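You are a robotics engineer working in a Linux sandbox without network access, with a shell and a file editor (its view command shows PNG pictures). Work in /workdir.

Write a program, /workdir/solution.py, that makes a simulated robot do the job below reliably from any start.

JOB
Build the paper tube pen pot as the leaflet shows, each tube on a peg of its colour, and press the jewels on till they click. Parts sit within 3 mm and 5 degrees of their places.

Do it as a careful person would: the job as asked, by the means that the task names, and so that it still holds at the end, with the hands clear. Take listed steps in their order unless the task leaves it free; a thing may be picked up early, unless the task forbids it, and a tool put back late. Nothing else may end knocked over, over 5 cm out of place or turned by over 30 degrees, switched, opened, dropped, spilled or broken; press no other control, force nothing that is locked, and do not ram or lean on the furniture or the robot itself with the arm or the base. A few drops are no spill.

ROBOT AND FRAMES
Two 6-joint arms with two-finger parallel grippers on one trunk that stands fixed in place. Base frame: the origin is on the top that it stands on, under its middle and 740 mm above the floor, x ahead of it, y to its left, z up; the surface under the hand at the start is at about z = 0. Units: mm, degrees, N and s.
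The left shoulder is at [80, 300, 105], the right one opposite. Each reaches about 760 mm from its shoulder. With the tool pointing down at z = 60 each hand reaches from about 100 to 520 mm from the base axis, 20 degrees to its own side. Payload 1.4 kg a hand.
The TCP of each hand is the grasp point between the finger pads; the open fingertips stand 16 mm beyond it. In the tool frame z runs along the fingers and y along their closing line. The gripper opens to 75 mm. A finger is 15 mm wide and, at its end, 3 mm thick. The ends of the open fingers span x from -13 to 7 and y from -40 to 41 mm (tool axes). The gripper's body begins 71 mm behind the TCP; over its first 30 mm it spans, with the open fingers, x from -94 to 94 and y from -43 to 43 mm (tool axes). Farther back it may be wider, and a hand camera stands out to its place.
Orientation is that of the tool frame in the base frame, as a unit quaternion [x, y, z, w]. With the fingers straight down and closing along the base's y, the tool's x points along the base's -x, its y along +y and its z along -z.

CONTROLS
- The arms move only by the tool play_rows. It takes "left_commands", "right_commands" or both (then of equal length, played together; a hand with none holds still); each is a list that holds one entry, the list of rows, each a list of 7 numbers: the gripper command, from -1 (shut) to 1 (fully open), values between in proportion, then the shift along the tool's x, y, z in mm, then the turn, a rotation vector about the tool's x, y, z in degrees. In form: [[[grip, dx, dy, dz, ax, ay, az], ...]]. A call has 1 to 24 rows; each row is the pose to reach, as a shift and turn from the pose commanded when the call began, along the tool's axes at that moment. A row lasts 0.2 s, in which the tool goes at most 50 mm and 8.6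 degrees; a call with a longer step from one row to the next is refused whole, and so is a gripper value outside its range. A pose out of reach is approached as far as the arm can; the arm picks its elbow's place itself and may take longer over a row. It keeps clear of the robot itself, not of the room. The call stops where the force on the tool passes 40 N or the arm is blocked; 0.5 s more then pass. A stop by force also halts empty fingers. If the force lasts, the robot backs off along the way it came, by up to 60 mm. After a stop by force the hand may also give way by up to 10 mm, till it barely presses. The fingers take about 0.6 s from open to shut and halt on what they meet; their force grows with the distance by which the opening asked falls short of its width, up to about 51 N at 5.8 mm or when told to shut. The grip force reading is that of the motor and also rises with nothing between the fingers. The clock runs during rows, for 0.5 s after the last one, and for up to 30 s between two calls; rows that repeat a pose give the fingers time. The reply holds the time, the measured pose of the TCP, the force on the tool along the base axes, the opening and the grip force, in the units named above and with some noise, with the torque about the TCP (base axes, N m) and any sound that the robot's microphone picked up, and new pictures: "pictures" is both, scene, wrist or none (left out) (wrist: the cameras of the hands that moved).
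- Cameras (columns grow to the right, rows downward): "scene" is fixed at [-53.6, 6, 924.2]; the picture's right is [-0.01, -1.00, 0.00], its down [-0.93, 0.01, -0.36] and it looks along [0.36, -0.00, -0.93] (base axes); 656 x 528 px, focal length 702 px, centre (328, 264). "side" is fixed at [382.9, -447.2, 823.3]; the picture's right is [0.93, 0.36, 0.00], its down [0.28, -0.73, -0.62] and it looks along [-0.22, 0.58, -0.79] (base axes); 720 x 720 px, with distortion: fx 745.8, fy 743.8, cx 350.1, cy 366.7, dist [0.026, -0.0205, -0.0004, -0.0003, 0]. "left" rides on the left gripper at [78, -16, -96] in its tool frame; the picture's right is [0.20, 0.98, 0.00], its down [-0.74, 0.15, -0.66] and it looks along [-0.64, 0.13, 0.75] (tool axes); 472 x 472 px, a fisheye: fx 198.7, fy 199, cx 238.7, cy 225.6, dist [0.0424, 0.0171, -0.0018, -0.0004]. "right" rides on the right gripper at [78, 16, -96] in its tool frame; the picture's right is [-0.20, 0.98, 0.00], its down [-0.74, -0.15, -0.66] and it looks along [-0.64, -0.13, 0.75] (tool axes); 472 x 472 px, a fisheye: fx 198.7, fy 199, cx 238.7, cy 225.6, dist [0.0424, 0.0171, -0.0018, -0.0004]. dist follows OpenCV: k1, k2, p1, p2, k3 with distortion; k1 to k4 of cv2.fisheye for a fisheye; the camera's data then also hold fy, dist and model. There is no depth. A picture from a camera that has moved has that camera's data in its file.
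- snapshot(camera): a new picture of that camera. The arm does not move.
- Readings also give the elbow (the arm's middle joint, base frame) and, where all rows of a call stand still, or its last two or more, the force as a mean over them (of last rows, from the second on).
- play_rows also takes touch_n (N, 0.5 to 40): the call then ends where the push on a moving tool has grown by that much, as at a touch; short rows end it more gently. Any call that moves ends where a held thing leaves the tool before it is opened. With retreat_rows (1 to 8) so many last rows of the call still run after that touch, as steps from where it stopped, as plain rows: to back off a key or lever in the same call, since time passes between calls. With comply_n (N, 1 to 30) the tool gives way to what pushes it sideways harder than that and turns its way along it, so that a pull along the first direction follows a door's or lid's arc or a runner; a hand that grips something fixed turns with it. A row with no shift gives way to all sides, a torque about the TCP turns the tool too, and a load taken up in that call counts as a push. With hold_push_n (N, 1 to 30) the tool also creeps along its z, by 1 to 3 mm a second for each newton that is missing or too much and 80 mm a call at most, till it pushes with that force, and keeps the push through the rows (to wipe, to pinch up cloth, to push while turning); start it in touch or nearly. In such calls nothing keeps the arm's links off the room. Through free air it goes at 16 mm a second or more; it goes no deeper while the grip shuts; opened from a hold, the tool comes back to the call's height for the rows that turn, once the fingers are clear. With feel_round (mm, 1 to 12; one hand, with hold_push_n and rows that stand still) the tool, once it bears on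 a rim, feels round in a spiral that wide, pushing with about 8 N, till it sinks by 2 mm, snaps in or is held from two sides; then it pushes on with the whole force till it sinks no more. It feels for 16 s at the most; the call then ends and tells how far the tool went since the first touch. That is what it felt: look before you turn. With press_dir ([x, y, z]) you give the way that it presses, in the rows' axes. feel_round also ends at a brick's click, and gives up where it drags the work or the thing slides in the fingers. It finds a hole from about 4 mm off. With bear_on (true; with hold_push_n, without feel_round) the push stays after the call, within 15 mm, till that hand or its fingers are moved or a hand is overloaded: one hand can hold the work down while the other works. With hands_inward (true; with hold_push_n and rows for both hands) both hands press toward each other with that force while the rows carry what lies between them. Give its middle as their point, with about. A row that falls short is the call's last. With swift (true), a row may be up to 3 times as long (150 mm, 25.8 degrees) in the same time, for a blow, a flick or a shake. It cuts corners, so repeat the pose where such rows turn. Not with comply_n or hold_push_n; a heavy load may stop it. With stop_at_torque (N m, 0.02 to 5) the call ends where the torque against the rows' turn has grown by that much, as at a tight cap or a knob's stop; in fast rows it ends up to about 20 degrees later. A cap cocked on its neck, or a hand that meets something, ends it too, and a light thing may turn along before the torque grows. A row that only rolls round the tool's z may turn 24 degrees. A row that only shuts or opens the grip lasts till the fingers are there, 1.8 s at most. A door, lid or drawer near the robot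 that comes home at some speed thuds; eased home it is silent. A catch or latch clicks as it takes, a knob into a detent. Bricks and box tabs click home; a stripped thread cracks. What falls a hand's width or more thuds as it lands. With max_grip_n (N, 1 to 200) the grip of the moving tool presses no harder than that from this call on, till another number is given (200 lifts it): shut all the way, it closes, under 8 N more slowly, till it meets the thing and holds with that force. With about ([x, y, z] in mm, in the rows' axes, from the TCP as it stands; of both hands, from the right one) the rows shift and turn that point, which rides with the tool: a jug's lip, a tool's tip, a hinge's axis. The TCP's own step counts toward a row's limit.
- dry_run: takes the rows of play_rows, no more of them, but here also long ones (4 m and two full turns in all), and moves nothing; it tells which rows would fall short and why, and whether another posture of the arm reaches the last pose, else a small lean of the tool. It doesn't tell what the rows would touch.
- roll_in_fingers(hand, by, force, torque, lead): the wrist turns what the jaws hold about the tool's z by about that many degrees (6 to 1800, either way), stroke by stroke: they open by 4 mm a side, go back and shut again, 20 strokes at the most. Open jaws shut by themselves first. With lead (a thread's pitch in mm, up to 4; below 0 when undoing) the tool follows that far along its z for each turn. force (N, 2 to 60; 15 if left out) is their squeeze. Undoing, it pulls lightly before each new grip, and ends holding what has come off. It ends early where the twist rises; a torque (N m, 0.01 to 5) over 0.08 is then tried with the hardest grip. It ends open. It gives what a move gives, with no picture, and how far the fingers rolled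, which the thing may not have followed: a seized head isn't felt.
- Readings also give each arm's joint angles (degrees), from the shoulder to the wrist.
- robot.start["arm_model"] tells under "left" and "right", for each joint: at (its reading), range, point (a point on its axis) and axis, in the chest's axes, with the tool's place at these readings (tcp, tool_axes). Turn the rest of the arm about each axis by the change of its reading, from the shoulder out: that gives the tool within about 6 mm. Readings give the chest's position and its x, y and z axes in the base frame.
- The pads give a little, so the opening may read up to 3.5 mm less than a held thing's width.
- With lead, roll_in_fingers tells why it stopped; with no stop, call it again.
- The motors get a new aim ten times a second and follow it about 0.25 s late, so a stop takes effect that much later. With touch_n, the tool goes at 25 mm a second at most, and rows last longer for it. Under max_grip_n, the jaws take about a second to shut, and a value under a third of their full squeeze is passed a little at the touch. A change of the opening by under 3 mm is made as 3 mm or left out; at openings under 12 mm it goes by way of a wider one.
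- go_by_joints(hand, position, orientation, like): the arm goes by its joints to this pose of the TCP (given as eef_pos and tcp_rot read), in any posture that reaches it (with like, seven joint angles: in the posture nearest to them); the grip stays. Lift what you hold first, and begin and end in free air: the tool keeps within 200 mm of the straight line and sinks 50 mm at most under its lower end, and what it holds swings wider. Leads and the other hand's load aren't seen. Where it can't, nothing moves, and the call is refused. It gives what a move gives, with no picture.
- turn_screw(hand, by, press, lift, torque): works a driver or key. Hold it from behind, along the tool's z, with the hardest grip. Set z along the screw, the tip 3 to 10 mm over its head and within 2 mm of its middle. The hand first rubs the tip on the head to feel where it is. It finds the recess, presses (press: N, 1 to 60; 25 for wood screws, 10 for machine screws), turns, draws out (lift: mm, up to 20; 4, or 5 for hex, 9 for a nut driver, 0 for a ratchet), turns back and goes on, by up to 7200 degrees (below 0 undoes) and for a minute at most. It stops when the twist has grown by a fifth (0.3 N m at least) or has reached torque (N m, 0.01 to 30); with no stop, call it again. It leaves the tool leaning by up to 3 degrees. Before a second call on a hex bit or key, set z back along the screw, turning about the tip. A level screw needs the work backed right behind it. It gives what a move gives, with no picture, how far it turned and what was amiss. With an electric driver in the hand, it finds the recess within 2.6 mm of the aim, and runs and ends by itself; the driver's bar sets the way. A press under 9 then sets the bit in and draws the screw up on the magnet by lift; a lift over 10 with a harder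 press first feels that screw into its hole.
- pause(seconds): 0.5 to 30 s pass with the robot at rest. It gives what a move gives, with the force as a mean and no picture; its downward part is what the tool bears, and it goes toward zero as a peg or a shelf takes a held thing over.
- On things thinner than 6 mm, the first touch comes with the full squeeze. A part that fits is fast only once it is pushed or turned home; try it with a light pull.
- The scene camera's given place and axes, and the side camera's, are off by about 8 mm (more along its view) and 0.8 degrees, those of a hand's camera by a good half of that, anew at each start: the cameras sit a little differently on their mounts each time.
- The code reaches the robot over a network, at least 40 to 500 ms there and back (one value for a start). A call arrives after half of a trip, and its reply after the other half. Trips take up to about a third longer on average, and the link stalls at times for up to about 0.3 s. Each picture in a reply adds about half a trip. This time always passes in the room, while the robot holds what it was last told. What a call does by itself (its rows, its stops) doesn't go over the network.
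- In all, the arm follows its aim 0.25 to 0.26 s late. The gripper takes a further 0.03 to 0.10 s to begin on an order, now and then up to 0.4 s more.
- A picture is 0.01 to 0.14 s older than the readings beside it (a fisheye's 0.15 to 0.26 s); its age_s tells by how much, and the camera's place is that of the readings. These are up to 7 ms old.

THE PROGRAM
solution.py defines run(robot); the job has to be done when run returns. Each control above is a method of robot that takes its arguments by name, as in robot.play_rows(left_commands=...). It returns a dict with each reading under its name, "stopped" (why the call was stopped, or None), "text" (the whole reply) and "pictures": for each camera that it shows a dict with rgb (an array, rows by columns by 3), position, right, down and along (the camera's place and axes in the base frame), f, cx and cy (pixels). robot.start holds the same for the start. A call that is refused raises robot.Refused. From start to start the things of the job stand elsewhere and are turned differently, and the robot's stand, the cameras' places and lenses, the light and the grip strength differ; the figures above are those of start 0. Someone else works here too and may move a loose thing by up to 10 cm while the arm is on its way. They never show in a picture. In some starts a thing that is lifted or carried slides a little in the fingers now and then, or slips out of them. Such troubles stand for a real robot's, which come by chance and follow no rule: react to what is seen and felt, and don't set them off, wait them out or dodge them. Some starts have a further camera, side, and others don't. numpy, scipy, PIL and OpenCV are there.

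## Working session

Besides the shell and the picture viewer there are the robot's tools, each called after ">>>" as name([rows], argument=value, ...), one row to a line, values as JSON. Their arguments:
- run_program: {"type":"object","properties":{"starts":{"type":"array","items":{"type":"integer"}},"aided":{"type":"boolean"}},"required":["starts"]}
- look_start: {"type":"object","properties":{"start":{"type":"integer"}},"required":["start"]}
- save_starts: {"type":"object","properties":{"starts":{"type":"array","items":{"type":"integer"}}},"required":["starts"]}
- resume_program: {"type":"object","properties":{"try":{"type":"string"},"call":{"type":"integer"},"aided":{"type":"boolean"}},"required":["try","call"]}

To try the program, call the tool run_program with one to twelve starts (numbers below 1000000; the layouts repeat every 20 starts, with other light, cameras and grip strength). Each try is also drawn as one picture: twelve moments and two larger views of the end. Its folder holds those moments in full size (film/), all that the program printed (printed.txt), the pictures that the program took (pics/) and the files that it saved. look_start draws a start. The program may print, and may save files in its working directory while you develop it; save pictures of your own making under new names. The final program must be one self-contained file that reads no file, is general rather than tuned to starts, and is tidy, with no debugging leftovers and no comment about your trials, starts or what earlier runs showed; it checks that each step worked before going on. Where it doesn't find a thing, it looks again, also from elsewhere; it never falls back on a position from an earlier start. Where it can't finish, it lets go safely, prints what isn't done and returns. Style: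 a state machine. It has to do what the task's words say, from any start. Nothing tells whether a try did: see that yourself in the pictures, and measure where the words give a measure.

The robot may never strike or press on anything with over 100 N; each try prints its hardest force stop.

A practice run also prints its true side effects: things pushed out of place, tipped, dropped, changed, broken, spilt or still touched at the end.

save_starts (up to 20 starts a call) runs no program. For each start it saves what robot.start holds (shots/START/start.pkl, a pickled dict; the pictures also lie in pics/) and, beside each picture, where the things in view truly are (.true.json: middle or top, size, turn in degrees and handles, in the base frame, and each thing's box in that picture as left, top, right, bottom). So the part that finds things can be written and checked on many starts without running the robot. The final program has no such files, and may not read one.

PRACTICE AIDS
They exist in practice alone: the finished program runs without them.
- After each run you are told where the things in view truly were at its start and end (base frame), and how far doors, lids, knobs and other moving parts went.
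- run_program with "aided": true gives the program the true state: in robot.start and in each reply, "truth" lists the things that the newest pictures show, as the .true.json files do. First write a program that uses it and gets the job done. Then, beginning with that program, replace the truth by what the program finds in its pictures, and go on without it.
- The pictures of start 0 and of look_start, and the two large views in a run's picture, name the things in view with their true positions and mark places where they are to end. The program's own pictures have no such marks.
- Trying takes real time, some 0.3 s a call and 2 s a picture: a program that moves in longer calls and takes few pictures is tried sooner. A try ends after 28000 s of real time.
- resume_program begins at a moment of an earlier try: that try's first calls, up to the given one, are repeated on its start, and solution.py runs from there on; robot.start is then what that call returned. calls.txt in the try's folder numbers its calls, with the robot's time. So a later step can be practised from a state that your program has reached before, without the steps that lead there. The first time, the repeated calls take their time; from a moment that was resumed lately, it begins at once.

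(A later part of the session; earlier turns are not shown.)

```bash
cd /workdir && ls && wc -l p[0-9]_*.py && cat build.sh && cat solution.py && cat ex3.py
```

```text
__pycache__
build.sh
dbg.py
ex.py
ex2.py
ex3.py
fake.py
fcams.pkl
held.pkl
held_set.py
hs.py
lib0.py
mats.pkl
mont.py
p1_core.py
p2_arm.py
p3_parts.py
p4_space.py
p5_see.py
p6_job.py
p7_old.txt
p7_states.py
pics
pot.py
runs
shots
solution.py
start0
t1.py
t10.py
t11.py
t12.py
t13.py
t14.py
t15.py
t16.py
t17.py
t18.py
t19.py
t2.py
t3.py
t4.py
t5.py
t6.py
t7.py
t8.py
t9.py
v
vis0.py
  382 p1_core.py
  223 p2_arm.py
  167 p3_parts.py
  150 p4_space.py
  306 p5_see.py
   89 p6_job.py
  523 p7_states.py
 1840 total
#!/bin/sh
cd /workdir; cat p[0-9]_*.py > pot.py
import sys
sys.path.insert(0,'/workdir')
from ex3 import *
def main(r):
    j=Job(r,*find_mat(View(r.start['pictures']['scene']))); j.work(j.survey)
def run(robot):
    dev(robot,main)
from pot import *
import pot, pickle, time, traceback
np.set_printoptions(suppress=True,linewidth=220,precision=1)
LOG=[]; OUT=[]; J=[None]; T=[0]; N=[0]; SNAP={}; MOVES=[]; STATE=['']; T0=time.process_time()
def say(*a): OUT.append(f'{T[0]:.0f}s #{N[0]} '+' '.join(map(str,a)))
def keep(tag,v,*extra):
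    w=copy.copy(v); w.rgb=cv2.imencode('.png',v.rgb.astype(np.uint8))[1]; w.smooth=w.logs=None; w.call=N[0]; LOG.append((tag,w,None,None)+extra)
def dump():
    say('cpu',round(time.process_time()-T0))
    pickle.dump(LOG,open('log.pkl','wb')); pickle.dump(SNAP,open('snap.pkl','wb')); pickle.dump(MOVES,open('moves.pkl','wb')); open('out.txt','w').write('\n'.join(OUT)+'\n')
class P(pickle.Pickler):
    def persistent_id(self,o):
        if o is ROBOT[0]: return 'robot'
        if isinstance(o,dict) and 'rgb' in o: return 'picture'
class U(pickle.Unpickler):
    def persistent_load(self,k): return ROBOT[0] if k=='robot' else None
ROBOT=[None]
def snap(j,state):
    import io
    b=io.BytesIO(); P(b).dump(j); SNAP[N[0]]=(state,b.getvalue())
def restore(robot,folder,call):
    import io
    ROBOT[0]=robot
    state,b=pickle.load(open(f'/workdir/runs/{folder}/snap.pkl','rb'))[call]
    j=U(io.BytesIO(b)).load(); J[0]=j; N[0]=call
    return j,state
def spy(robot):
    ROBOT[0]=robot
    play,shot=robot.play_rows,robot.snapshot
    def f(**k):
        r=play(**k); T[0]=r['time_s']; N[0]+=1
        x=[l[:150] for l in r['text'].split('\n') if not l.startswith(('left_','right_','chest','time','left joints','right joints','head pan','stops so far'))]
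        n='left' if 'left_commands' in k else 'right'
        MOVES.append((N[0],STATE[0],n,k,{a:b for a,b in r.items() if a!='pictures'}))
        if x or STATE[0]=='press_on' and k['pictures']=='none': say('   TEXT',x,r[n+'_contact_force'])
        return r
    def g(**k):
        N[0]+=1; return shot(**k)
    robot.play_rows,robot.snapshot=f,g
    see=Arm.see
    def s(self,*a,**k):
        v=see(self,*a,**k); j=J[0]; p=j.plan
        v.read=self.read; v.arm=self.name
        keep(STATE[0],v,copy.deepcopy((j.base,j.parts,j.fixtures)),j.parts.index(p.part) if p and p.part in j.parts else None,p and p.held)
        if not v.sure: say('   grid lost',len(LOG)-1)
        return v
    Arm.see=s
    sc=Cell.scene
    def s2(self):
        v=sc(self); j=J[0]; keep('scene',v,copy.deepcopy((j.base,j.parts,j.fixtures)),None,None); return v
    Cell.scene=s2
    def wrapm(name,after):
        old=getattr(Job,name)
        def g(self,*a,**k):
            pre=self.plan and self.plan.held
            r=old(self,*a,**k); after(self,pre,r,a); return r
        setattr(Job,name,g)
    def aw(j,pre,r,a):
        p=j.plan; st=j.seat_pose(type(p.part),p.seat)
        say(f'    watch v{len(LOG)-1} d={gap(pre,p.held)} q={r:.2f} op={p.arm.opening} off={p.part.spot-st[:3,3]} tilt={p.part.tilt:.1f} F={p.arm.reading("contact_force")}')
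    wrapm('watch',aw)
    def ar(j,pre,r,a): say('      rim',gap(j.seat_pose(Rim,0),j.filled[Rim,0].pose),'off',j.plan.part.spot-j.seat_pose(Jewel,j.plan.seat)[:3,3])
    wrapm('follow_rim',ar)
    for name in [n for n in STATES if hasattr(Job,n)]:
        def mk(name):
            old=getattr(Job,name)
            def g(self):
                STATE[0]=name
                if name in SNAPS: snap(self,name)
                try: r=old(self)
                except Exception as e: say('TROUBLE in',name,repr(e),f'v{len(LOG)-1}'); raise
                p=self.plan
                if name in ('survey','search'): say(name,[(x.name[0],x.colour and x.colour[0]) for x in self.parts if x.name!='tube'],len(self.some(Tube)),f'v{len(LOG)-1}')
                if name=='choose' and p and r==self.approach:
                    t=p.part.pose@p.grip; c=self.space(p.arm)._polar(t)
                    say(f'CHOOSE {p.arm.name} {p.part.colour or ""} {p.part.name} at {p.part.spot[:2]} seat {p.seat} cost {p.cost:.1f} rel {c[3]:.0f} pitch {-c[4]:.0f} turn {p.goal}')
                if name=='check': say(f'  check v{len(LOG)-1}',gap(self.seat_pose(type(p.part),p.seat)@spun(p.goal),p.part.pose),round(self.quality,2),r.__name__)
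                return r
            g.__name__=name
            setattr(Job,name,g)
        mk(name)
    init=Job.__init__
    def i2(self,*a,**k): J[0]=self; self.plan=None; init(self,*a,**k)
    Job.__init__=i2
STATES=('survey','choose','approach','grasp','carry','slip_on','lay_on','slide_in','press_on','release','check','finish','recover','search','true_up','inspect','give_up','right_up','push_home','put_down')
SNAPS=('choose','search','recover','lay_on','slide_in','press_on','inspect')
def dev(robot,go):
    spy(robot)
    try: go(robot)
    except Exception: say(traceback.format_exc()[-900:]); print(traceback.format_exc()[-120:])
    finally: dump()
def resume(robot,folder,call):
    j,state=restore(robot,folder,call); j.work(getattr(j,state))
```

```bash
cd /workdir && cat p1_core.py p2_arm.py
```

```text
import copy

import cv2
import numpy as np
from scipy.optimize import least_squares
from scipy.spatial.transform import Rotation

# The kit, in mm, in the mat's frame: origin on the table under the pot's middle,
# u toward the leaflet, v to the left, z up.
MAT_Z = 8.0
MAT_U, MAT_V = (-80.0, 220.0), (-254.0, 254.0)
GRID_U, GRID_V, GRID = (-50.0, 200.0), (-215.0, 235.0), 50.0
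BASE_HALF, BASE_Z = 60.0, 22.0
PEARLS, PEARL_Z = 57.4, 23.0
PEG_RING, PEG_Z, SLOT_Z = 41.0, 58.0, 52.0
TUBE_R, TUBE_BORE, TUBE_LEN = 9.8, 7.6, 90.0
RIM_R, RIM_HOLE, RIM_HIGH, RIM_COLLAR = 50.7, 27.0, 18.0, 8.0
STUD_RING, STUD_R, STUD_HIGH = 40.0, 2.8, 5.0
CARD_HALF, CARD_THICK, CARD_LEN = 25.0, 3.0, 120.0
JEWEL_R, JEWEL_COLLAR, JEWEL_TABLE, JEWEL_HIGH = 8.8, 9.0, 4.5, 16.0
LEAFLET_U, LEAFLET_SLOPE = 238.0, 61.0
WALL_U, ELBOW_ROOM, ELBOW_BEND = 420.0, 520.0, 26.0
STIFFNESS = np.array([240.0, 330.0, 330.0, 45.0, 37.0, 17.0])  # N m per radian, joint by joint

COLOURS = ("gold", "black", "purple")
UP = np.array([0.0, 0.0, 1.0])
DOWN = np.diag([-1.0, 1.0, -1.0])

# A finger's sections along the tool's z: (z, x of its flared edge, thickness).
FINGER = np.array([[-54, -92, 27], [-42, -75, 20], [-29, -54, 13], [-13, -32, 6.5], [-4, -21.5, 5], [16, -4.5, 2.5]])
FINGER_FRONT = 7.2
FINGERTIP = np.array([1.0, 0.0, 16.0])
PADS = np.array([[1, 0, 0, 0], [0, 1, 0, 0], [0, 0, 1, 9], [0, 0, 0, 1.0]])
# Outline of the open fingers as the left hand's camera sees it (tool axes).
FINGER_OUTLINE = np.array([
    [[7.5, -50.9, -29.7], [7.4, -44.1, -13.1], [6.7, -39.6, 14.5],
     [5.5, -37.5, 16.0], [-3.4, -37.1, 16.0], [-21.3, -37.2, -3.9]],
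    [[-18.5, 37.6, 1.3], [-5.0, 37.6, 16.2], [5.4, 37.5, 16.0],
     [6.8, 39.4, 14.6], [7.8, 43.2, -13.0], [7.8, 49.5, -28.2]]])


class Trouble(Exception):
    """A step did not work."""


# ---------------------------------------------------------------- geometry

def turn(vector):
    return Rotation.from_rotvec(np.asarray(vector, float), degrees=True).as_matrix()


def turn_of(matrix):
    return Rotation.from_matrix(matrix).as_rotvec(degrees=True)


def pose(place=(0, 0, 0), axes=np.eye(3)):
    """A 4 x 4 pose, or a stack of them."""
    out = np.zeros(np.broadcast_shapes(np.shape(place)[:-1], np.shape(axes)[:-2]) + (4, 4))
    out[..., :3, :3], out[..., :3, 3], out[..., 3, 3] = axes, place, 1
    return out


def inverse(t):
    return np.linalg.inv(t)


def apply(t, points):
    place = t[:3, 3] if t.ndim == 2 else t[..., None, :3, 3]
    return np.asarray(points, float) @ np.swapaxes(t[..., :3, :3], -1, -2) + place


def shifted(t, by):
    return pose(t[..., :3, 3] + by, t[..., :3, :3])


def nudged(t, by):
    """Shift by[:3] and turn by[3:] about the pose's own origin, along the outer axes."""
    return pose(t[:3, 3] + by[..., :3], turn(by[..., 3:]) @ t[:3, :3])


def gap(a, b):
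    """The nudge that takes pose a to pose b."""
    return np.r_[b[:3, 3] - a[:3, 3], turn_of(b[:3, :3] @ a[:3, :3].T)]


def tool_axes(heading, pitch):
    """Fingers down and leaning by pitch toward heading, closing level."""
    return turn(np.multiply.outer(heading, UP)) @ turn(np.multiply.outer(pitch, [0, -1, 0])) @ DOWN


def spun(angles):
    """Poses turned about z by these angles."""
    return pose(axes=turn(np.multiply.outer(angles, UP)))


def grid(*axes):
    return np.stack(np.meshgrid(*axes, indexing="ij"), -1).reshape(-1, len(axes)).astype(float)


def nudges(**steps):
    """All combinations of the listed shifts (x, y, z) and turns (rx, ry, rz)."""
    return grid(*(steps.get(k, [0]) for k in ("x", "y", "z", "rx", "ry", "rz")))


def span(most, step):
    return np.arange(-most, most + step / 2, step)


def length(v):
    return np.linalg.norm(v, axis=-1)


def unit(v):
    return v / (np.linalg.norm(v, axis=-1, keepdims=True) + 1e-12)


def circle(radius, z=0.0, count=24, start=0.0):
    a = np.radians(start) + np.arange(count) * 2 * np.pi / count
    return np.stack([radius * np.cos(a), radius * np.sin(a), np.full(count, z)], -1)


def wrap(angle, period=360.0):
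    return (angle + period / 2) % period - period / 2


# ---------------------------------------------------------------- cameras

def sample(image, pixels):
    pixels = np.asarray(pixels, np.float32)
    flat = pixels.reshape(-1, 2)
    padded = np.vstack([flat, np.zeros((1000 - len(flat) % 1000, 2), np.float32)])
    out = cv2.remap(image, padded.reshape(-1, 1000, 2), None, cv2.INTER_LINEAR)
    out = out.reshape((-1,) + image.shape[2:])[:len(flat)]
    return out.reshape(pixels.shape[:-1] + image.shape[2:])


class View:
    """A picture with its lens and the camera's pose."""

    def __init__(self, picture):
        self.rgb = picture["rgb"].astype(np.float32)
        self.smooth = cv2.GaussianBlur(self.rgb, (0, 0), 0.6)
        self.logs = np.log(self.smooth + 12)
        axes = np.array([picture["right"], picture["down"], picture["along"]], float).T
        self.pose = pose(picture["position"], Rotation.from_matrix(axes).as_matrix())
        self.focal = np.array([picture["f"], picture.get("fy", picture["f"])])
        self.centre = np.array([picture["cx"], picture["cy"]])
        self.dist = np.r_[picture.get("dist", []), np.zeros(5)][:5]
        self.fisheye = picture.get("model") == "fisheye"
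        self.tool, self.opening, self.sure = None, 0.0, True

    def at(self, new_pose):
        other = copy.copy(self)
        other.pose = new_pose
        return other

    @property
    def eye(self):
        return self.pose[:3, 3]

    def _bend(self, x, y):
        k, r2 = self.dist, x * x + y * y
        return (1 + r2 * (k[0] + r2 * (k[1] + r2 * k[4])),
                2 * k[2] * x * y + k[3] * (r2 + 2 * x * x),
                k[2] * (r2 + 2 * y * y) + 2 * k[3] * x * y)

    def _stretch(self, angle):
        k, a2 = self.dist, np.minimum(angle * angle, 2.5)
        return 1 + a2 * (k[0] + a2 * (k[1] + a2 * (k[2] + a2 * k[3])))

    def project(self, points):
        v = (np.asarray(points, float) - self.eye) @ self.pose[:3, :3]
        if self.fisheye:
            r = np.hypot(v[..., 0], v[..., 1]) + 1e-9
            angle = np.arctan2(r, v[..., 2])
            flat = v[..., :2] * (angle * self._stretch(angle) / r)[..., None]
        else:
            x, y = v[..., 0] / v[..., 2], v[..., 1] / v[..., 2]
            gain, dx, dy = self._bend(x, y)
            flat = np.stack([x * gain + dx, y * gain + dy], -1)
        return flat * self.focal + self.centre

    def own_rays(self, pixels):
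        flat = (np.asarray(pixels, float) - self.centre) / self.focal
        if self.fisheye:
            angle = r = np.hypot(flat[..., 0], flat[..., 1]) + 1e-9
            for _ in range(8):
                angle = r / self._stretch(angle)
            return np.concatenate([flat * (np.sin(angle) / r)[..., None], np.cos(angle)[..., None]], -1)
        x, y = flat[..., 0], flat[..., 1]
        for _ in range(6):
            gain, dx, dy = self._bend(x, y)
            x, y = (flat[..., 0] - dx) / gain, (flat[..., 1] - dy) / gain
        return unit(np.stack([x, y, np.ones_like(x)], -1))

    def on_level(self, pixels, z):
        rays = self.own_rays(pixels) @ self.pose[:3, :3].T
        return self.eye + rays * ((z - self.eye[2]) / np.minimum(rays[..., 2], -1e-3))[..., None]

    def shows(self, pixels):
        size = np.array(self.rgb.shape[1::-1])
        inside = ((pixels > 2) & (pixels < size - 3)).all(-1)
        if self.fisheye:
            inside &= np.linalg.norm(pixels - self.centre, axis=-1) < 0.49 * size[0]
        return inside

    def colours(self, points):
        return sample(self.rgb, self.project(points))

    def hand_mask(self):
        """The pixels that the camera's own hand covers."""
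        mask = np.zeros(self.rgb.shape[:2], np.uint8)
        if self.tool is not None:
            half = self.opening / 2
            shapes = [[[x, s * (half + y), z] for z, back, thick in pair for x in (back, FINGER_FRONT) for y in (0, thick)]
                      for pair in zip(FINGER[:-1], FINGER[1:]) for s in (1, -1)]
            for corners in shapes + [grid([-94, 8], np.linspace(-66, 66, 5), [-54, -75, -135])]:
                pixels = self.project(apply(self.tool, corners)).astype(np.int32)
                cv2.fillConvexPoly(mask, cv2.convexHull(pixels), 255)
        return cv2.dilate(mask, np.ones((5, 5), np.uint8))


# ---------------------------------------------------------------- where a camera is, by the mat's grid

def is_mat_blue(c):
    r, g, b = c[..., 0], c[..., 1], c[..., 2]
    return (b > 1.25 * r + 4) & (g > 1.1 * r) & (b > 1.1 * g) & (g - r > 0.25 * (b - r))


def on_open_mat(p, margin=0.0):
    u, v = p[..., 0], p[..., 1]
    return ((u > MAT_U[0] + margin) & (u < MAT_U[1] - margin) & (np.abs(v) < MAT_V[1] - margin)
            & (np.maximum(np.abs(u), np.abs(v)) > BASE_HALF - 3))


def floor_at(p):
    """The height of the mat or the table under these points."""
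    u, v = p[..., 0], p[..., 1]
    return MAT_Z * ((u > MAT_U[0]) & (u < MAT_U[1]) & (np.abs(v) < MAT_V[1]))


class GridMarks:
    """The thin light lines on blue in one picture, as rays in the camera's axes."""

    def __init__(self, view):
        smooth = cv2.GaussianBlur(view.rgb, (0, 0), 0.8)
        light = np.log(cv2.GaussianBlur(view.rgb @ np.float32([0.6, 0.4, 0]), (0, 0), 1.0) + 12)
        d1, d2 = np.float32([[-0.5, 0, 0.5]]), np.float32([[1, -2, 1]])
        gx, gy, xx, yy = (cv2.filter2D(light, -1, k) for k in (d1, d1.T, d2, d2.T))
        xy = cv2.filter2D(gx, -1, d1.T)
        bend = (xx + yy) / 2 - np.hypot((xx - yy) / 2, xy)
        at = np.nonzero(bend < -0.02)
        angle = 0.5 * np.arctan2(-2 * xy[at], (yy - xx)[at])
        normal = np.stack([np.cos(angle), np.sin(angle)], -1)
        step = -((gx[at] * normal[:, 0] + gy[at] * normal[:, 1]) / bend[at])[:, None] * normal
        pixels = np.stack(at[::-1], -1) + step
        a, b, mid = (sample(smooth, pixels + s * normal) for s in (2.7, -2.7, 0))
        good = ((np.abs(step).max(1) < 0.55) & is_mat_blue(a) & is_mat_blue(b)
                & (mid[:, 0] > np.maximum(a[:, 0], b[:, 0]) + 3)
                & (np.abs(np.log((a[:, 2] + 5) / (b[:, 2] + 5))) < 0.2))
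        pixels, normal = pixels[good], normal[good]
        self.count = len(pixels)
        self.rays = np.array([view.own_rays(pixels + s) for s in (0, 0.5 * normal, normal[:, ::-1] * [0.5, -0.5])])
        blue = cv2.erode(is_mat_blue(smooth).astype(np.uint8), np.ones((3, 3), np.uint8))
        self.blue = view.own_rays(np.argwhere(blue[::6, ::6])[:, ::-1] * 6.0)

    @staticmethod
    def hits(places, axes, rays):
        v = rays @ np.swapaxes(axes, 1, 2)
        return v * ((MAT_Z - places[:, 2:3]) / np.minimum(v[..., 2], -0.01))[..., None]

    def settle(self, places, axes, scales, count=None):
        """Pull several guesses of the camera's pose onto the grid; rate each."""
        rays = self.rays[:, np.linspace(0, self.count - 1, min(count or self.count, self.count)).astype(int)]
        prior = np.diag([15.0 ** -2] * 3 + [5.0 ** -2] * 3)
        x = np.zeros((len(places), 6))
        for scale in scales:
            p, r = places + x[:, :3], turn(x[:, 3:]) @ axes
            v, across, along = (self.hits(p, r, k) for k in rays)
            across, along, spot = 2 * (across - v), 2 * (along - v), p[:, None] + v
            runs_u = np.abs(along[..., 0]) > np.abs(along[..., 1])
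            value, step_a, step_b, reach = (np.where(runs_u, k[..., 1], k[..., 0]) for k in (spot, across, along, v))
            first, last = (np.where(runs_u, GRID_V[i], GRID_U[i]) for i in (0, 1))
            line = np.clip(first + np.round((value - first) / GRID) * GRID, first, last)
            per_pixel = np.hypot(step_a, step_b) + 1e-6
            miss = (value - line) / per_pixel
            slope = np.stack([~runs_u, runs_u, -reach / v[..., 2]], -1)
            jac = np.concatenate([slope, np.radians(np.cross(v, slope))], -1) / per_pixel[..., None]
            usable = on_open_mat(spot, 13) & (np.abs(step_b) < 0.45 * np.hypot(along[..., 0], along[..., 1]))
            weighted = np.swapaxes(jac * (4 * usable / (1 + (miss / scale) ** 2) ** 2)[..., None], 1, 2)
            info = weighted @ jac + prior
            x = x - np.linalg.solve(info, weighted @ miss[..., None] + (x @ prior)[..., None])[..., 0]
        p, r = places + x[:, :3], turn(x[:, 3:]) @ axes
        return p, r, (usable & (np.abs(miss) < 0.8)).mean(1), info

    def blue_share(self, places, axes):
        return on_open_mat(places[:, None] + self.hits(places, axes, self.blue), -4).mean(1)

    def best(self, places, axes, handicap=None, least=0.55):
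        """(pose, covariance) of the guess that fits best, or None."""
        if self.count < 80:
            return None
        p, r, share, _ = self.settle(places, axes, (6, 6, 4, 3, 2, 1.2, 0.8), 250)
        k = np.argmax(share + self.blue_share(p, r) - (handicap(p, r) if handicap else 0))
        p, r, share, info = self.settle(p[k:k + 1], r[k:k + 1], (1.5, 1, 0.7, 0.6, 0.6))
        if share[0] < least or share[0] * self.count < 70:
            return None
        return pose(p[0], r[0]), np.linalg.inv(info[0])


def find_mat(view):
    """The mat's pose in the base frame and the fixed camera's pose over the mat; None if it isn't seen."""
    marks = GridMarks(view)
    if marks.count < 150:
        return None
    spots = view.eye + marks.hits(view.eye[None], view.pose[None, :3, :3], marks.rays[0])[0]
    turns = turn(np.arange(0, 360, 0.5)[:, None] * UP)
    waves = np.array([np.exp(2j * np.pi * (spots @ r)[:, :2] / GRID).sum(0) for r in turns])
    guesses = []
    for k in np.abs(waves[:180]).sum(1).argmax() + np.arange(0, 720, 180):
        zero = np.angle(waves[k]) * GRID / (2 * np.pi) - [GRID_U[0], GRID_V[0]]
        cells = np.round((np.median(spots @ turns[k], 0)[:2] - zero) / GRID) + grid(span(5, 1), span(5, 1))
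        guesses += [pose(turns[k] @ [u, v, 0], turns[k]) for u, v in zero + GRID * cells]
    eyes = np.array([inverse(g) @ view.pose for g in guesses])
    eyes = eyes[np.argsort(-marks.blue_share(eyes[:, :3, 3], eyes[:, :3, :3]))[:12]]
    found = marks.best(eyes[:, :3, 3], eyes[:, :3, :3], least=0.4)
    if found is None:
        return None
    mat = view.pose @ inverse(found[0])
    level = turn([0, 0, np.degrees(np.arctan2(mat[1, 0], mat[0, 0]))])
    return pose((view.eye - level @ found[0][:3, 3]) * [1, 1, 0], level), found[0]


def locate(view, pivot, wide):
    """The camera's true pose near view.pose, which is mostly wrong by a turn about pivot."""
    angles = np.array([-6, -3, 0, 3, 6.0]) if wide else np.array([-1.5, 0, 1.5])
    turns = turn(grid(angles, angles, angles))
    places, axes = pivot + turns @ (view.eye - pivot), turns @ view.pose[:3, :3]
    own_pivot = apply(inverse(view.pose), pivot)
    marks = GridMarks(view)

    def handicap(p, r):
        return (np.linalg.norm(p + r @ own_pivot - pivot, axis=1) / (250.0 if wide else 60.0)) ** 2

    found = marks.best(places, axes, handicap)
    if found is not None and wide:
        steps = np.array([[u, v, 0] for u in (0, -GRID, GRID) for v in (0, -GRID, GRID)])
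        found = marks.best(found[0][:3, 3] + steps, np.tile(found[0][:3, :3], (9, 1, 1)), handicap)
    return found


def fit_mount(view, mirror):
    """The hand camera's true pose on the tool, from the open fingers' outline in view."""
    spots, runs = [], []
    for finger in FINGER_OUTLINE * [1, mirror, 1]:
        for a, b in zip(finger[:-1], finger[1:]):
            count = int(np.clip(np.linalg.norm(b - a) / 1.5, 3, 10))
            spots.append(a + (np.arange(count)[:, None] + 0.5) / count * (b - a))
            runs.append(np.tile(unit(b - a), (count, 1)))
    spots, runs = np.vstack(spots), np.vstack(runs)
    normal = mirror * unit(view.project(spots + 0.1 * runs) - view.project(spots))[:, ::-1] * [1, -1]
    light = cv2.GaussianBlur(view.rgb.max(2), (0, 0), 0.6)
    logs = np.log(light + 10)
    wide = np.arange(-12, 12.1, 1.0)
    tries = grid(wide, wide, np.arange(-15, 15.1, 3)) @ view.pose[:3, :3].T
    pixels = view.project(spots[None] - tries[:, None])
    rating = np.clip(sample(logs, pixels + 1.5 * normal) - sample(logs, pixels - 1.5 * normal), -0.3, 0.5).mean(1)
    x = np.r_[tries[np.argmax(rating)], 0, 0, 0]
    steps = np.arange(-2.5, 2.51, 0.25)
    for _ in range(3):
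        pixels = view.at(nudged(view.pose, x)).project(spots)
        profile = sample(light, pixels[:, None] + steps[:, None] * normal[:, None])
        rise = np.maximum(np.diff(profile, axis=1), 0) ** 2
        edge = pixels + ((rise * (steps[1:] - 0.125)).sum(1) / (rise.sum(1) + 1e-6))[:, None] * normal
        weight = np.clip((profile[:, -1] - profile[:, 0]) / 25, 0, 1)

        def misses(y):
            off = ((view.at(nudged(view.pose, y)).project(spots) - edge) * normal).sum(1)
            return np.r_[weight * off / 0.3, y[:3] / 20, y[3:] / 0.2]

        x = least_squares(misses, x, loss="cauchy").x
    return nudged(view.pose, x), rating.max()


# ---------------------------------------------------------------- arms

class Chain:
    """An arm's links, from the robot's arm model, in the base frame."""

    def __init__(self, model, chest):
        used = [i for i, (low, high) in enumerate(model["range"]) if high > low]
        self.range = np.array(model["range"], float)[used]
        self.range[2, 0] = max(self.range[2, 0], ELBOW_BEND)
        self.at = np.array(model["at"], float)[used]
        self.points = np.array(model["point"], float)[used] + chest
        self.axes = unit(np.array(model["axis"], float)[used])
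        self.tool = pose(np.array(model["tcp"]) + chest,
                         Rotation.from_matrix(np.array(model["tool_axes"]).T).as_matrix())
        self.square = np.array([0, 0, 90, 90, 90, 0.0])
        tool, p, a = self.forward(self.square)
        self.foot = p[0]
        self.signs = np.sign([a[0, 2], a[1, 1], a[2, 1], a[3, 1], a[4, 0], a[5, 2]])
        wrist = np.array([p[5, 0], p[5, 1], p[4, 2]])
        self.wrist = apply(inverse(tool), wrist)
        self.shoulder, self.upper, self.fore, self.neck = (
            complex(d[0], d[2]) for d in (p[1] - p[0], p[2] - p[1], p[3] - p[2], wrist - p[3]))

    def forward(self, joints):
        """Tool pose, and a point and the axis of each joint."""
        t, points, axes = np.eye(4), [], []
        for point, axis, angle in zip(self.points, self.axes, joints - self.at):
            points.append(apply(t, point))
            axes.append(t[:3, :3] @ axis)
            r = cv2.Rodrigues(axis * np.radians(angle))[0]
            t = t @ pose(point - r @ point, r)
        return t @ self.tool, np.array(points), np.array(axes)

    def solve(self, tools):
        """For tool poses: the joint angles (nan if too far), and the points that the arm's links run through."""
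        wrist = tools[:, :3, 3] + tools[:, :3, :3] @ self.wrist
        d = wrist - self.foot
        swing = np.arctan2(d[:, 1], d[:, 0])
        own = turn(np.degrees(-swing)[:, None] * UP) @ tools[:, :3, :3] @ DOWN
        pitch = np.arctan2(own[:, 0, 2], own[:, 2, 2])
        lean = -np.arcsin(np.clip(own[:, 1, 2], -1, 1))
        roll = np.arctan2(own[:, 1, 0], own[:, 1, 1])
        end = np.hypot(d[:, 0], d[:, 1]) + 1j * d[:, 2] - self.neck * np.exp(-1j * pitch)
        span = end - self.shoulder
        cosine = (abs(span) ** 2 + abs(self.upper) ** 2 - abs(self.fore) ** 2) / (2 * abs(span) * abs(self.upper))
        upper = abs(self.upper) * np.exp(1j * (np.angle(span) + np.arccos(np.clip(cosine, -1, 1))))
        first, second = -np.angle(upper / self.upper), -np.angle((span - upper) / self.fore)
        turns = np.stack([swing, first, second - first, pitch - second, lean, roll], -1)
        joints = self.square + self.signs * np.degrees(turns)
        joints[np.abs(cosine) > 0.985] = np.nan
        centre = np.hypot(d[:, 0], d[:, 1]) + 1j * d[:, 2]
        flat = np.stack([0 * end - 40j, 0 * end + self.shoulder, self.shoulder + upper, end, centre,
                         centre + 60 * np.exp(-1j * pitch)], 1)
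        return joints, self.foot + np.stack([flat.real * np.cos(swing)[:, None], flat.real * np.sin(swing)[:, None],
                                             flat.imag], -1)

    def give(self, tool):
        """How far the soft joints' aim has to lie beyond this pose for each newton that the tool presses down."""
        _, points, axes = self.forward(np.nan_to_num(self.solve(tool[None])[0][0], nan=45.0))
        levers = np.cross(axes, tool[:3, 3] - points)
        angles = -levers[:, 2] / 1000 / STIFFNESS
        return np.r_[angles @ levers, np.degrees(angles @ axes)]

    def room(self, joints):
        """Degrees to the nearest joint limit."""
        return np.nan_to_num(np.minimum(joints - self.range[:, 0], self.range[:, 1] - joints).min(-1), nan=-90.0)


class Drift:
    """How the tool's true pose departs from the read one, learnt from the hand's pictures."""

    SPREAD = np.r_[[1.5] * 6, [0.4] * 3, [2.0] * 3, [2.0] * 3, [10.0] * 3, [0.8] * 3]
    LOCAL = np.diag([0.8 ** 2] * 3 + [0.15 ** 2] * 3)
    PLAY = np.diag([0.5 ** 2] * 3 + [0.1 ** 2] * 3)
    GUESS = np.diag([1.5 ** 2] * 3 + [0.4 ** 2] * 3)

    def __init__(self, chain):
        self.chain, self.seen, self.weights = chain, [], None

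    def _terms(self, read):
        joints = np.nan_to_num(self.chain.solve(read[None])[0][0], nan=45.0)
        _, points, axes = self.chain.forward(joints)
        place, r, eye, none = read[:3, 3], read[:3, :3], np.eye(3), np.zeros((3, 3))
        by_joint = np.hstack([np.radians(np.cross(axes, place - points)), axes])
        sag = by_joint[1:4] * np.linalg.norm((place - points[1:4])[:, :2], axis=1)[:, None] / 200
        columns = np.vstack([by_joint, sag, np.hstack([r.T, none]), np.hstack([none, r.T]), np.hstack([eye, none]),
                             np.hstack([np.radians(np.cross(eye, place - [280, 0, 0])), eye])])
        return columns.T * self.SPREAD, joints

    def _link(self, terms, joints):
        near = np.exp(-(((joints[:, None] - self.joints[None]) / 18.0) ** 2).sum(-1) / 2)
        return terms @ self.terms.T + np.kron(near, self.LOCAL)

    def learn(self, read, true, doubt):
        self.seen = self.seen[-39:] + [(*self._terms(read), gap(read, true), doubt + self.PLAY)]
        self.terms = np.vstack([s[0] for s in self.seen])
        self.joints = np.array([s[1] for s in self.seen])
        link = self._link(self.terms, self.joints)
        for i, s in enumerate(self.seen):
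            link[6 * i:6 * i + 6, 6 * i:6 * i + 6] += s[3]
        self.weights = np.linalg.solve(link, np.concatenate([s[2] for s in self.seen]))

    def error(self, read):
        if self.weights is None:
            return np.zeros(6)
        terms, joints = self._terms(read)
        return self._link(terms, joints[None]) @ self.weights

    def true_of(self, read):
        return nudged(read, self.error(read))

    def read_of(self, true):
        read = true
        for _ in range(3):
            read = nudged(true, -self.error(read))
        return read


class Arm:
    """One arm, moved by true tool poses in the mat's frame."""

    def __init__(self, robot, name, mat):
        self.robot, self.name, self.mat = robot, name, mat
        self.side = 1 if name == "left" else -1
        self.chain = Chain(robot.start["arm_model"][name], np.array(robot.start["chest position"]))
        self.drift = Drift(self.chain)
        self.foot = apply(inverse(mat), self.chain.foot)
        self.ahead = -np.degrees(np.arctan2(mat[1, 0], mat[0, 0]))
        self.reply, self.unseen, self.clicked = robot.start, None, False
        self.grip = 1.0
        self.given_mount = self.mount = inverse(self.read) @ View(robot.start["pictures"][name]).pose
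        self.tool = inverse(mat) @ self.read

    def reading(self, what):
        return self.reply[f"{self.name}_{what}"]

    @property
    def read(self):
        return pose(self.reading("eef_pos"), Rotation.from_quat(self.reading("tcp_rot")).as_matrix())

    @property
    def opening(self):
        return self.reading("opening")

    def posture(self, tools):
        """For true tool poses: degrees to the nearest joint limit, the roll, and the links' points."""
        joints, links = self.chain.solve(self.mat @ tools)
        read, true = self.chain.solve(np.array([self.read, self.mat @ self.tool]))[0]
        joints += np.clip(np.nan_to_num(read - true), -7, 7)
        return self.chain.room(joints), joints[:, 5], apply(inverse(self.mat), links)

    def play(self, goals, opening=None, speed=35.0, rest=1, look=True, slack=9.0, **options):
        """Run through goals (poses as read); returns why it ended early, if it did."""
        if opening is not None:
            self.grip = float(np.clip(opening / 37.5 - 1, -1, 1))
        stations, last = [], self.read
        for goal in goals:
            d = gap(last, goal)
            count = int(max(1, np.ceil(length(d[:3]) / speed), np.ceil(length(d[3:]) / 7)))
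            stations += [nudged(last, d * k / count) for k in range(1, count + 1)]
            last = goal
        stations += [last] * rest
        why, command = None, self.read
        while stations and not why:
            now, stations = stations[:24], stations[24:]
            steps = inverse(command) @ np.array(now)
            rows = [[self.grip, *map(float, t[:3, 3]), *map(float, turn_of(t[:3, :3]))] for t in steps]
            self.reply = self.robot.play_rows(**{f"{self.name}_commands": [rows]}, **options,
                                              pictures="wrist" if look and not stations else "none")
            self.unseen = self.reply.get("pictures", {}).get(self.name)
            command, why = now[-1], self.reply["stopped"]
            self.clicked |= any(sound in str(self.reply.get("heard")) for sound in ("snap", "click"))
            if not why and length(gap(command, self.read)[:3]) > slack:
                why = "the arm fell short"
        self.tool = inverse(self.mat) @ self.drift.true_of(self.read)
        return why

    def go(self, tools, **options):
        """Move through true poses, beginning from where the tool is now known to be."""
        odd = gap(self.drift.read_of(self.mat @ self.tool), self.read)
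        fades = [np.exp(-length(t[:3, 3] - self.tool[:3, 3]) / 60) for t in tools]
        return self.play([nudged(self.drift.read_of(self.mat @ t), odd * k) for t, k in zip(tools, fades)], **options)

    def picture(self):
        """The picture that came with the last move, or a new one."""
        picture, self.unseen = self.unseen, None
        return View(picture or self.robot.snapshot(camera=self.name)["pictures"][self.name])

    def calibrate(self, views):
        """Find the camera's place on the tool in pictures of the open fingers."""
        mean = views[0].at(self.given_mount)
        mean.rgb = np.mean([v.rgb for v in views], 0)
        mount, rating = fit_mount(mean, self.side)
        if rating > 0.25:
            self.mount = mount
        return rating > 0.25

    def see(self, view=None):
        """A picture of the hand's camera, posed by the mat's grid, which also corrects self.tool."""
        view = view or self.picture()
        read = view.pose @ inverse(self.given_mount)
        tool = guess = inverse(self.mat) @ self.drift.true_of(read)
        view = view.at(guess @ self.mount)
        trained = len(self.drift.seen) > 2
        found = locate(view, guess[:3, 3], wide=not trained)
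        if found is not None:
            tool = found[0] @ inverse(self.mount)
            lever = np.eye(6)
            lever[:3, 3:] = np.radians(np.cross(np.eye(3), tool[:3, 3] - found[0][:3, 3])).T
            carry = np.kron(np.eye(2), self.mat[:3, :3]) @ lever
            doubt = 2 * carry @ found[1] @ carry.T
            if trained and length(gap(guess, tool)[:3]) > 15:
                tool, found = guess, None
            else:
                self.drift.learn(read, self.mat @ tool, doubt)
                trust = np.linalg.solve(2 * lever @ found[1] @ lever.T + Drift.GUESS, gap(guess, tool))
                tool = nudged(guess, Drift.GUESS @ trust) if trained else tool
        self.tool = tool
        view = view.at(tool @ self.mount)
        view.tool, view.opening, view.sure = tool, self.opening, found is not None
        return view
```

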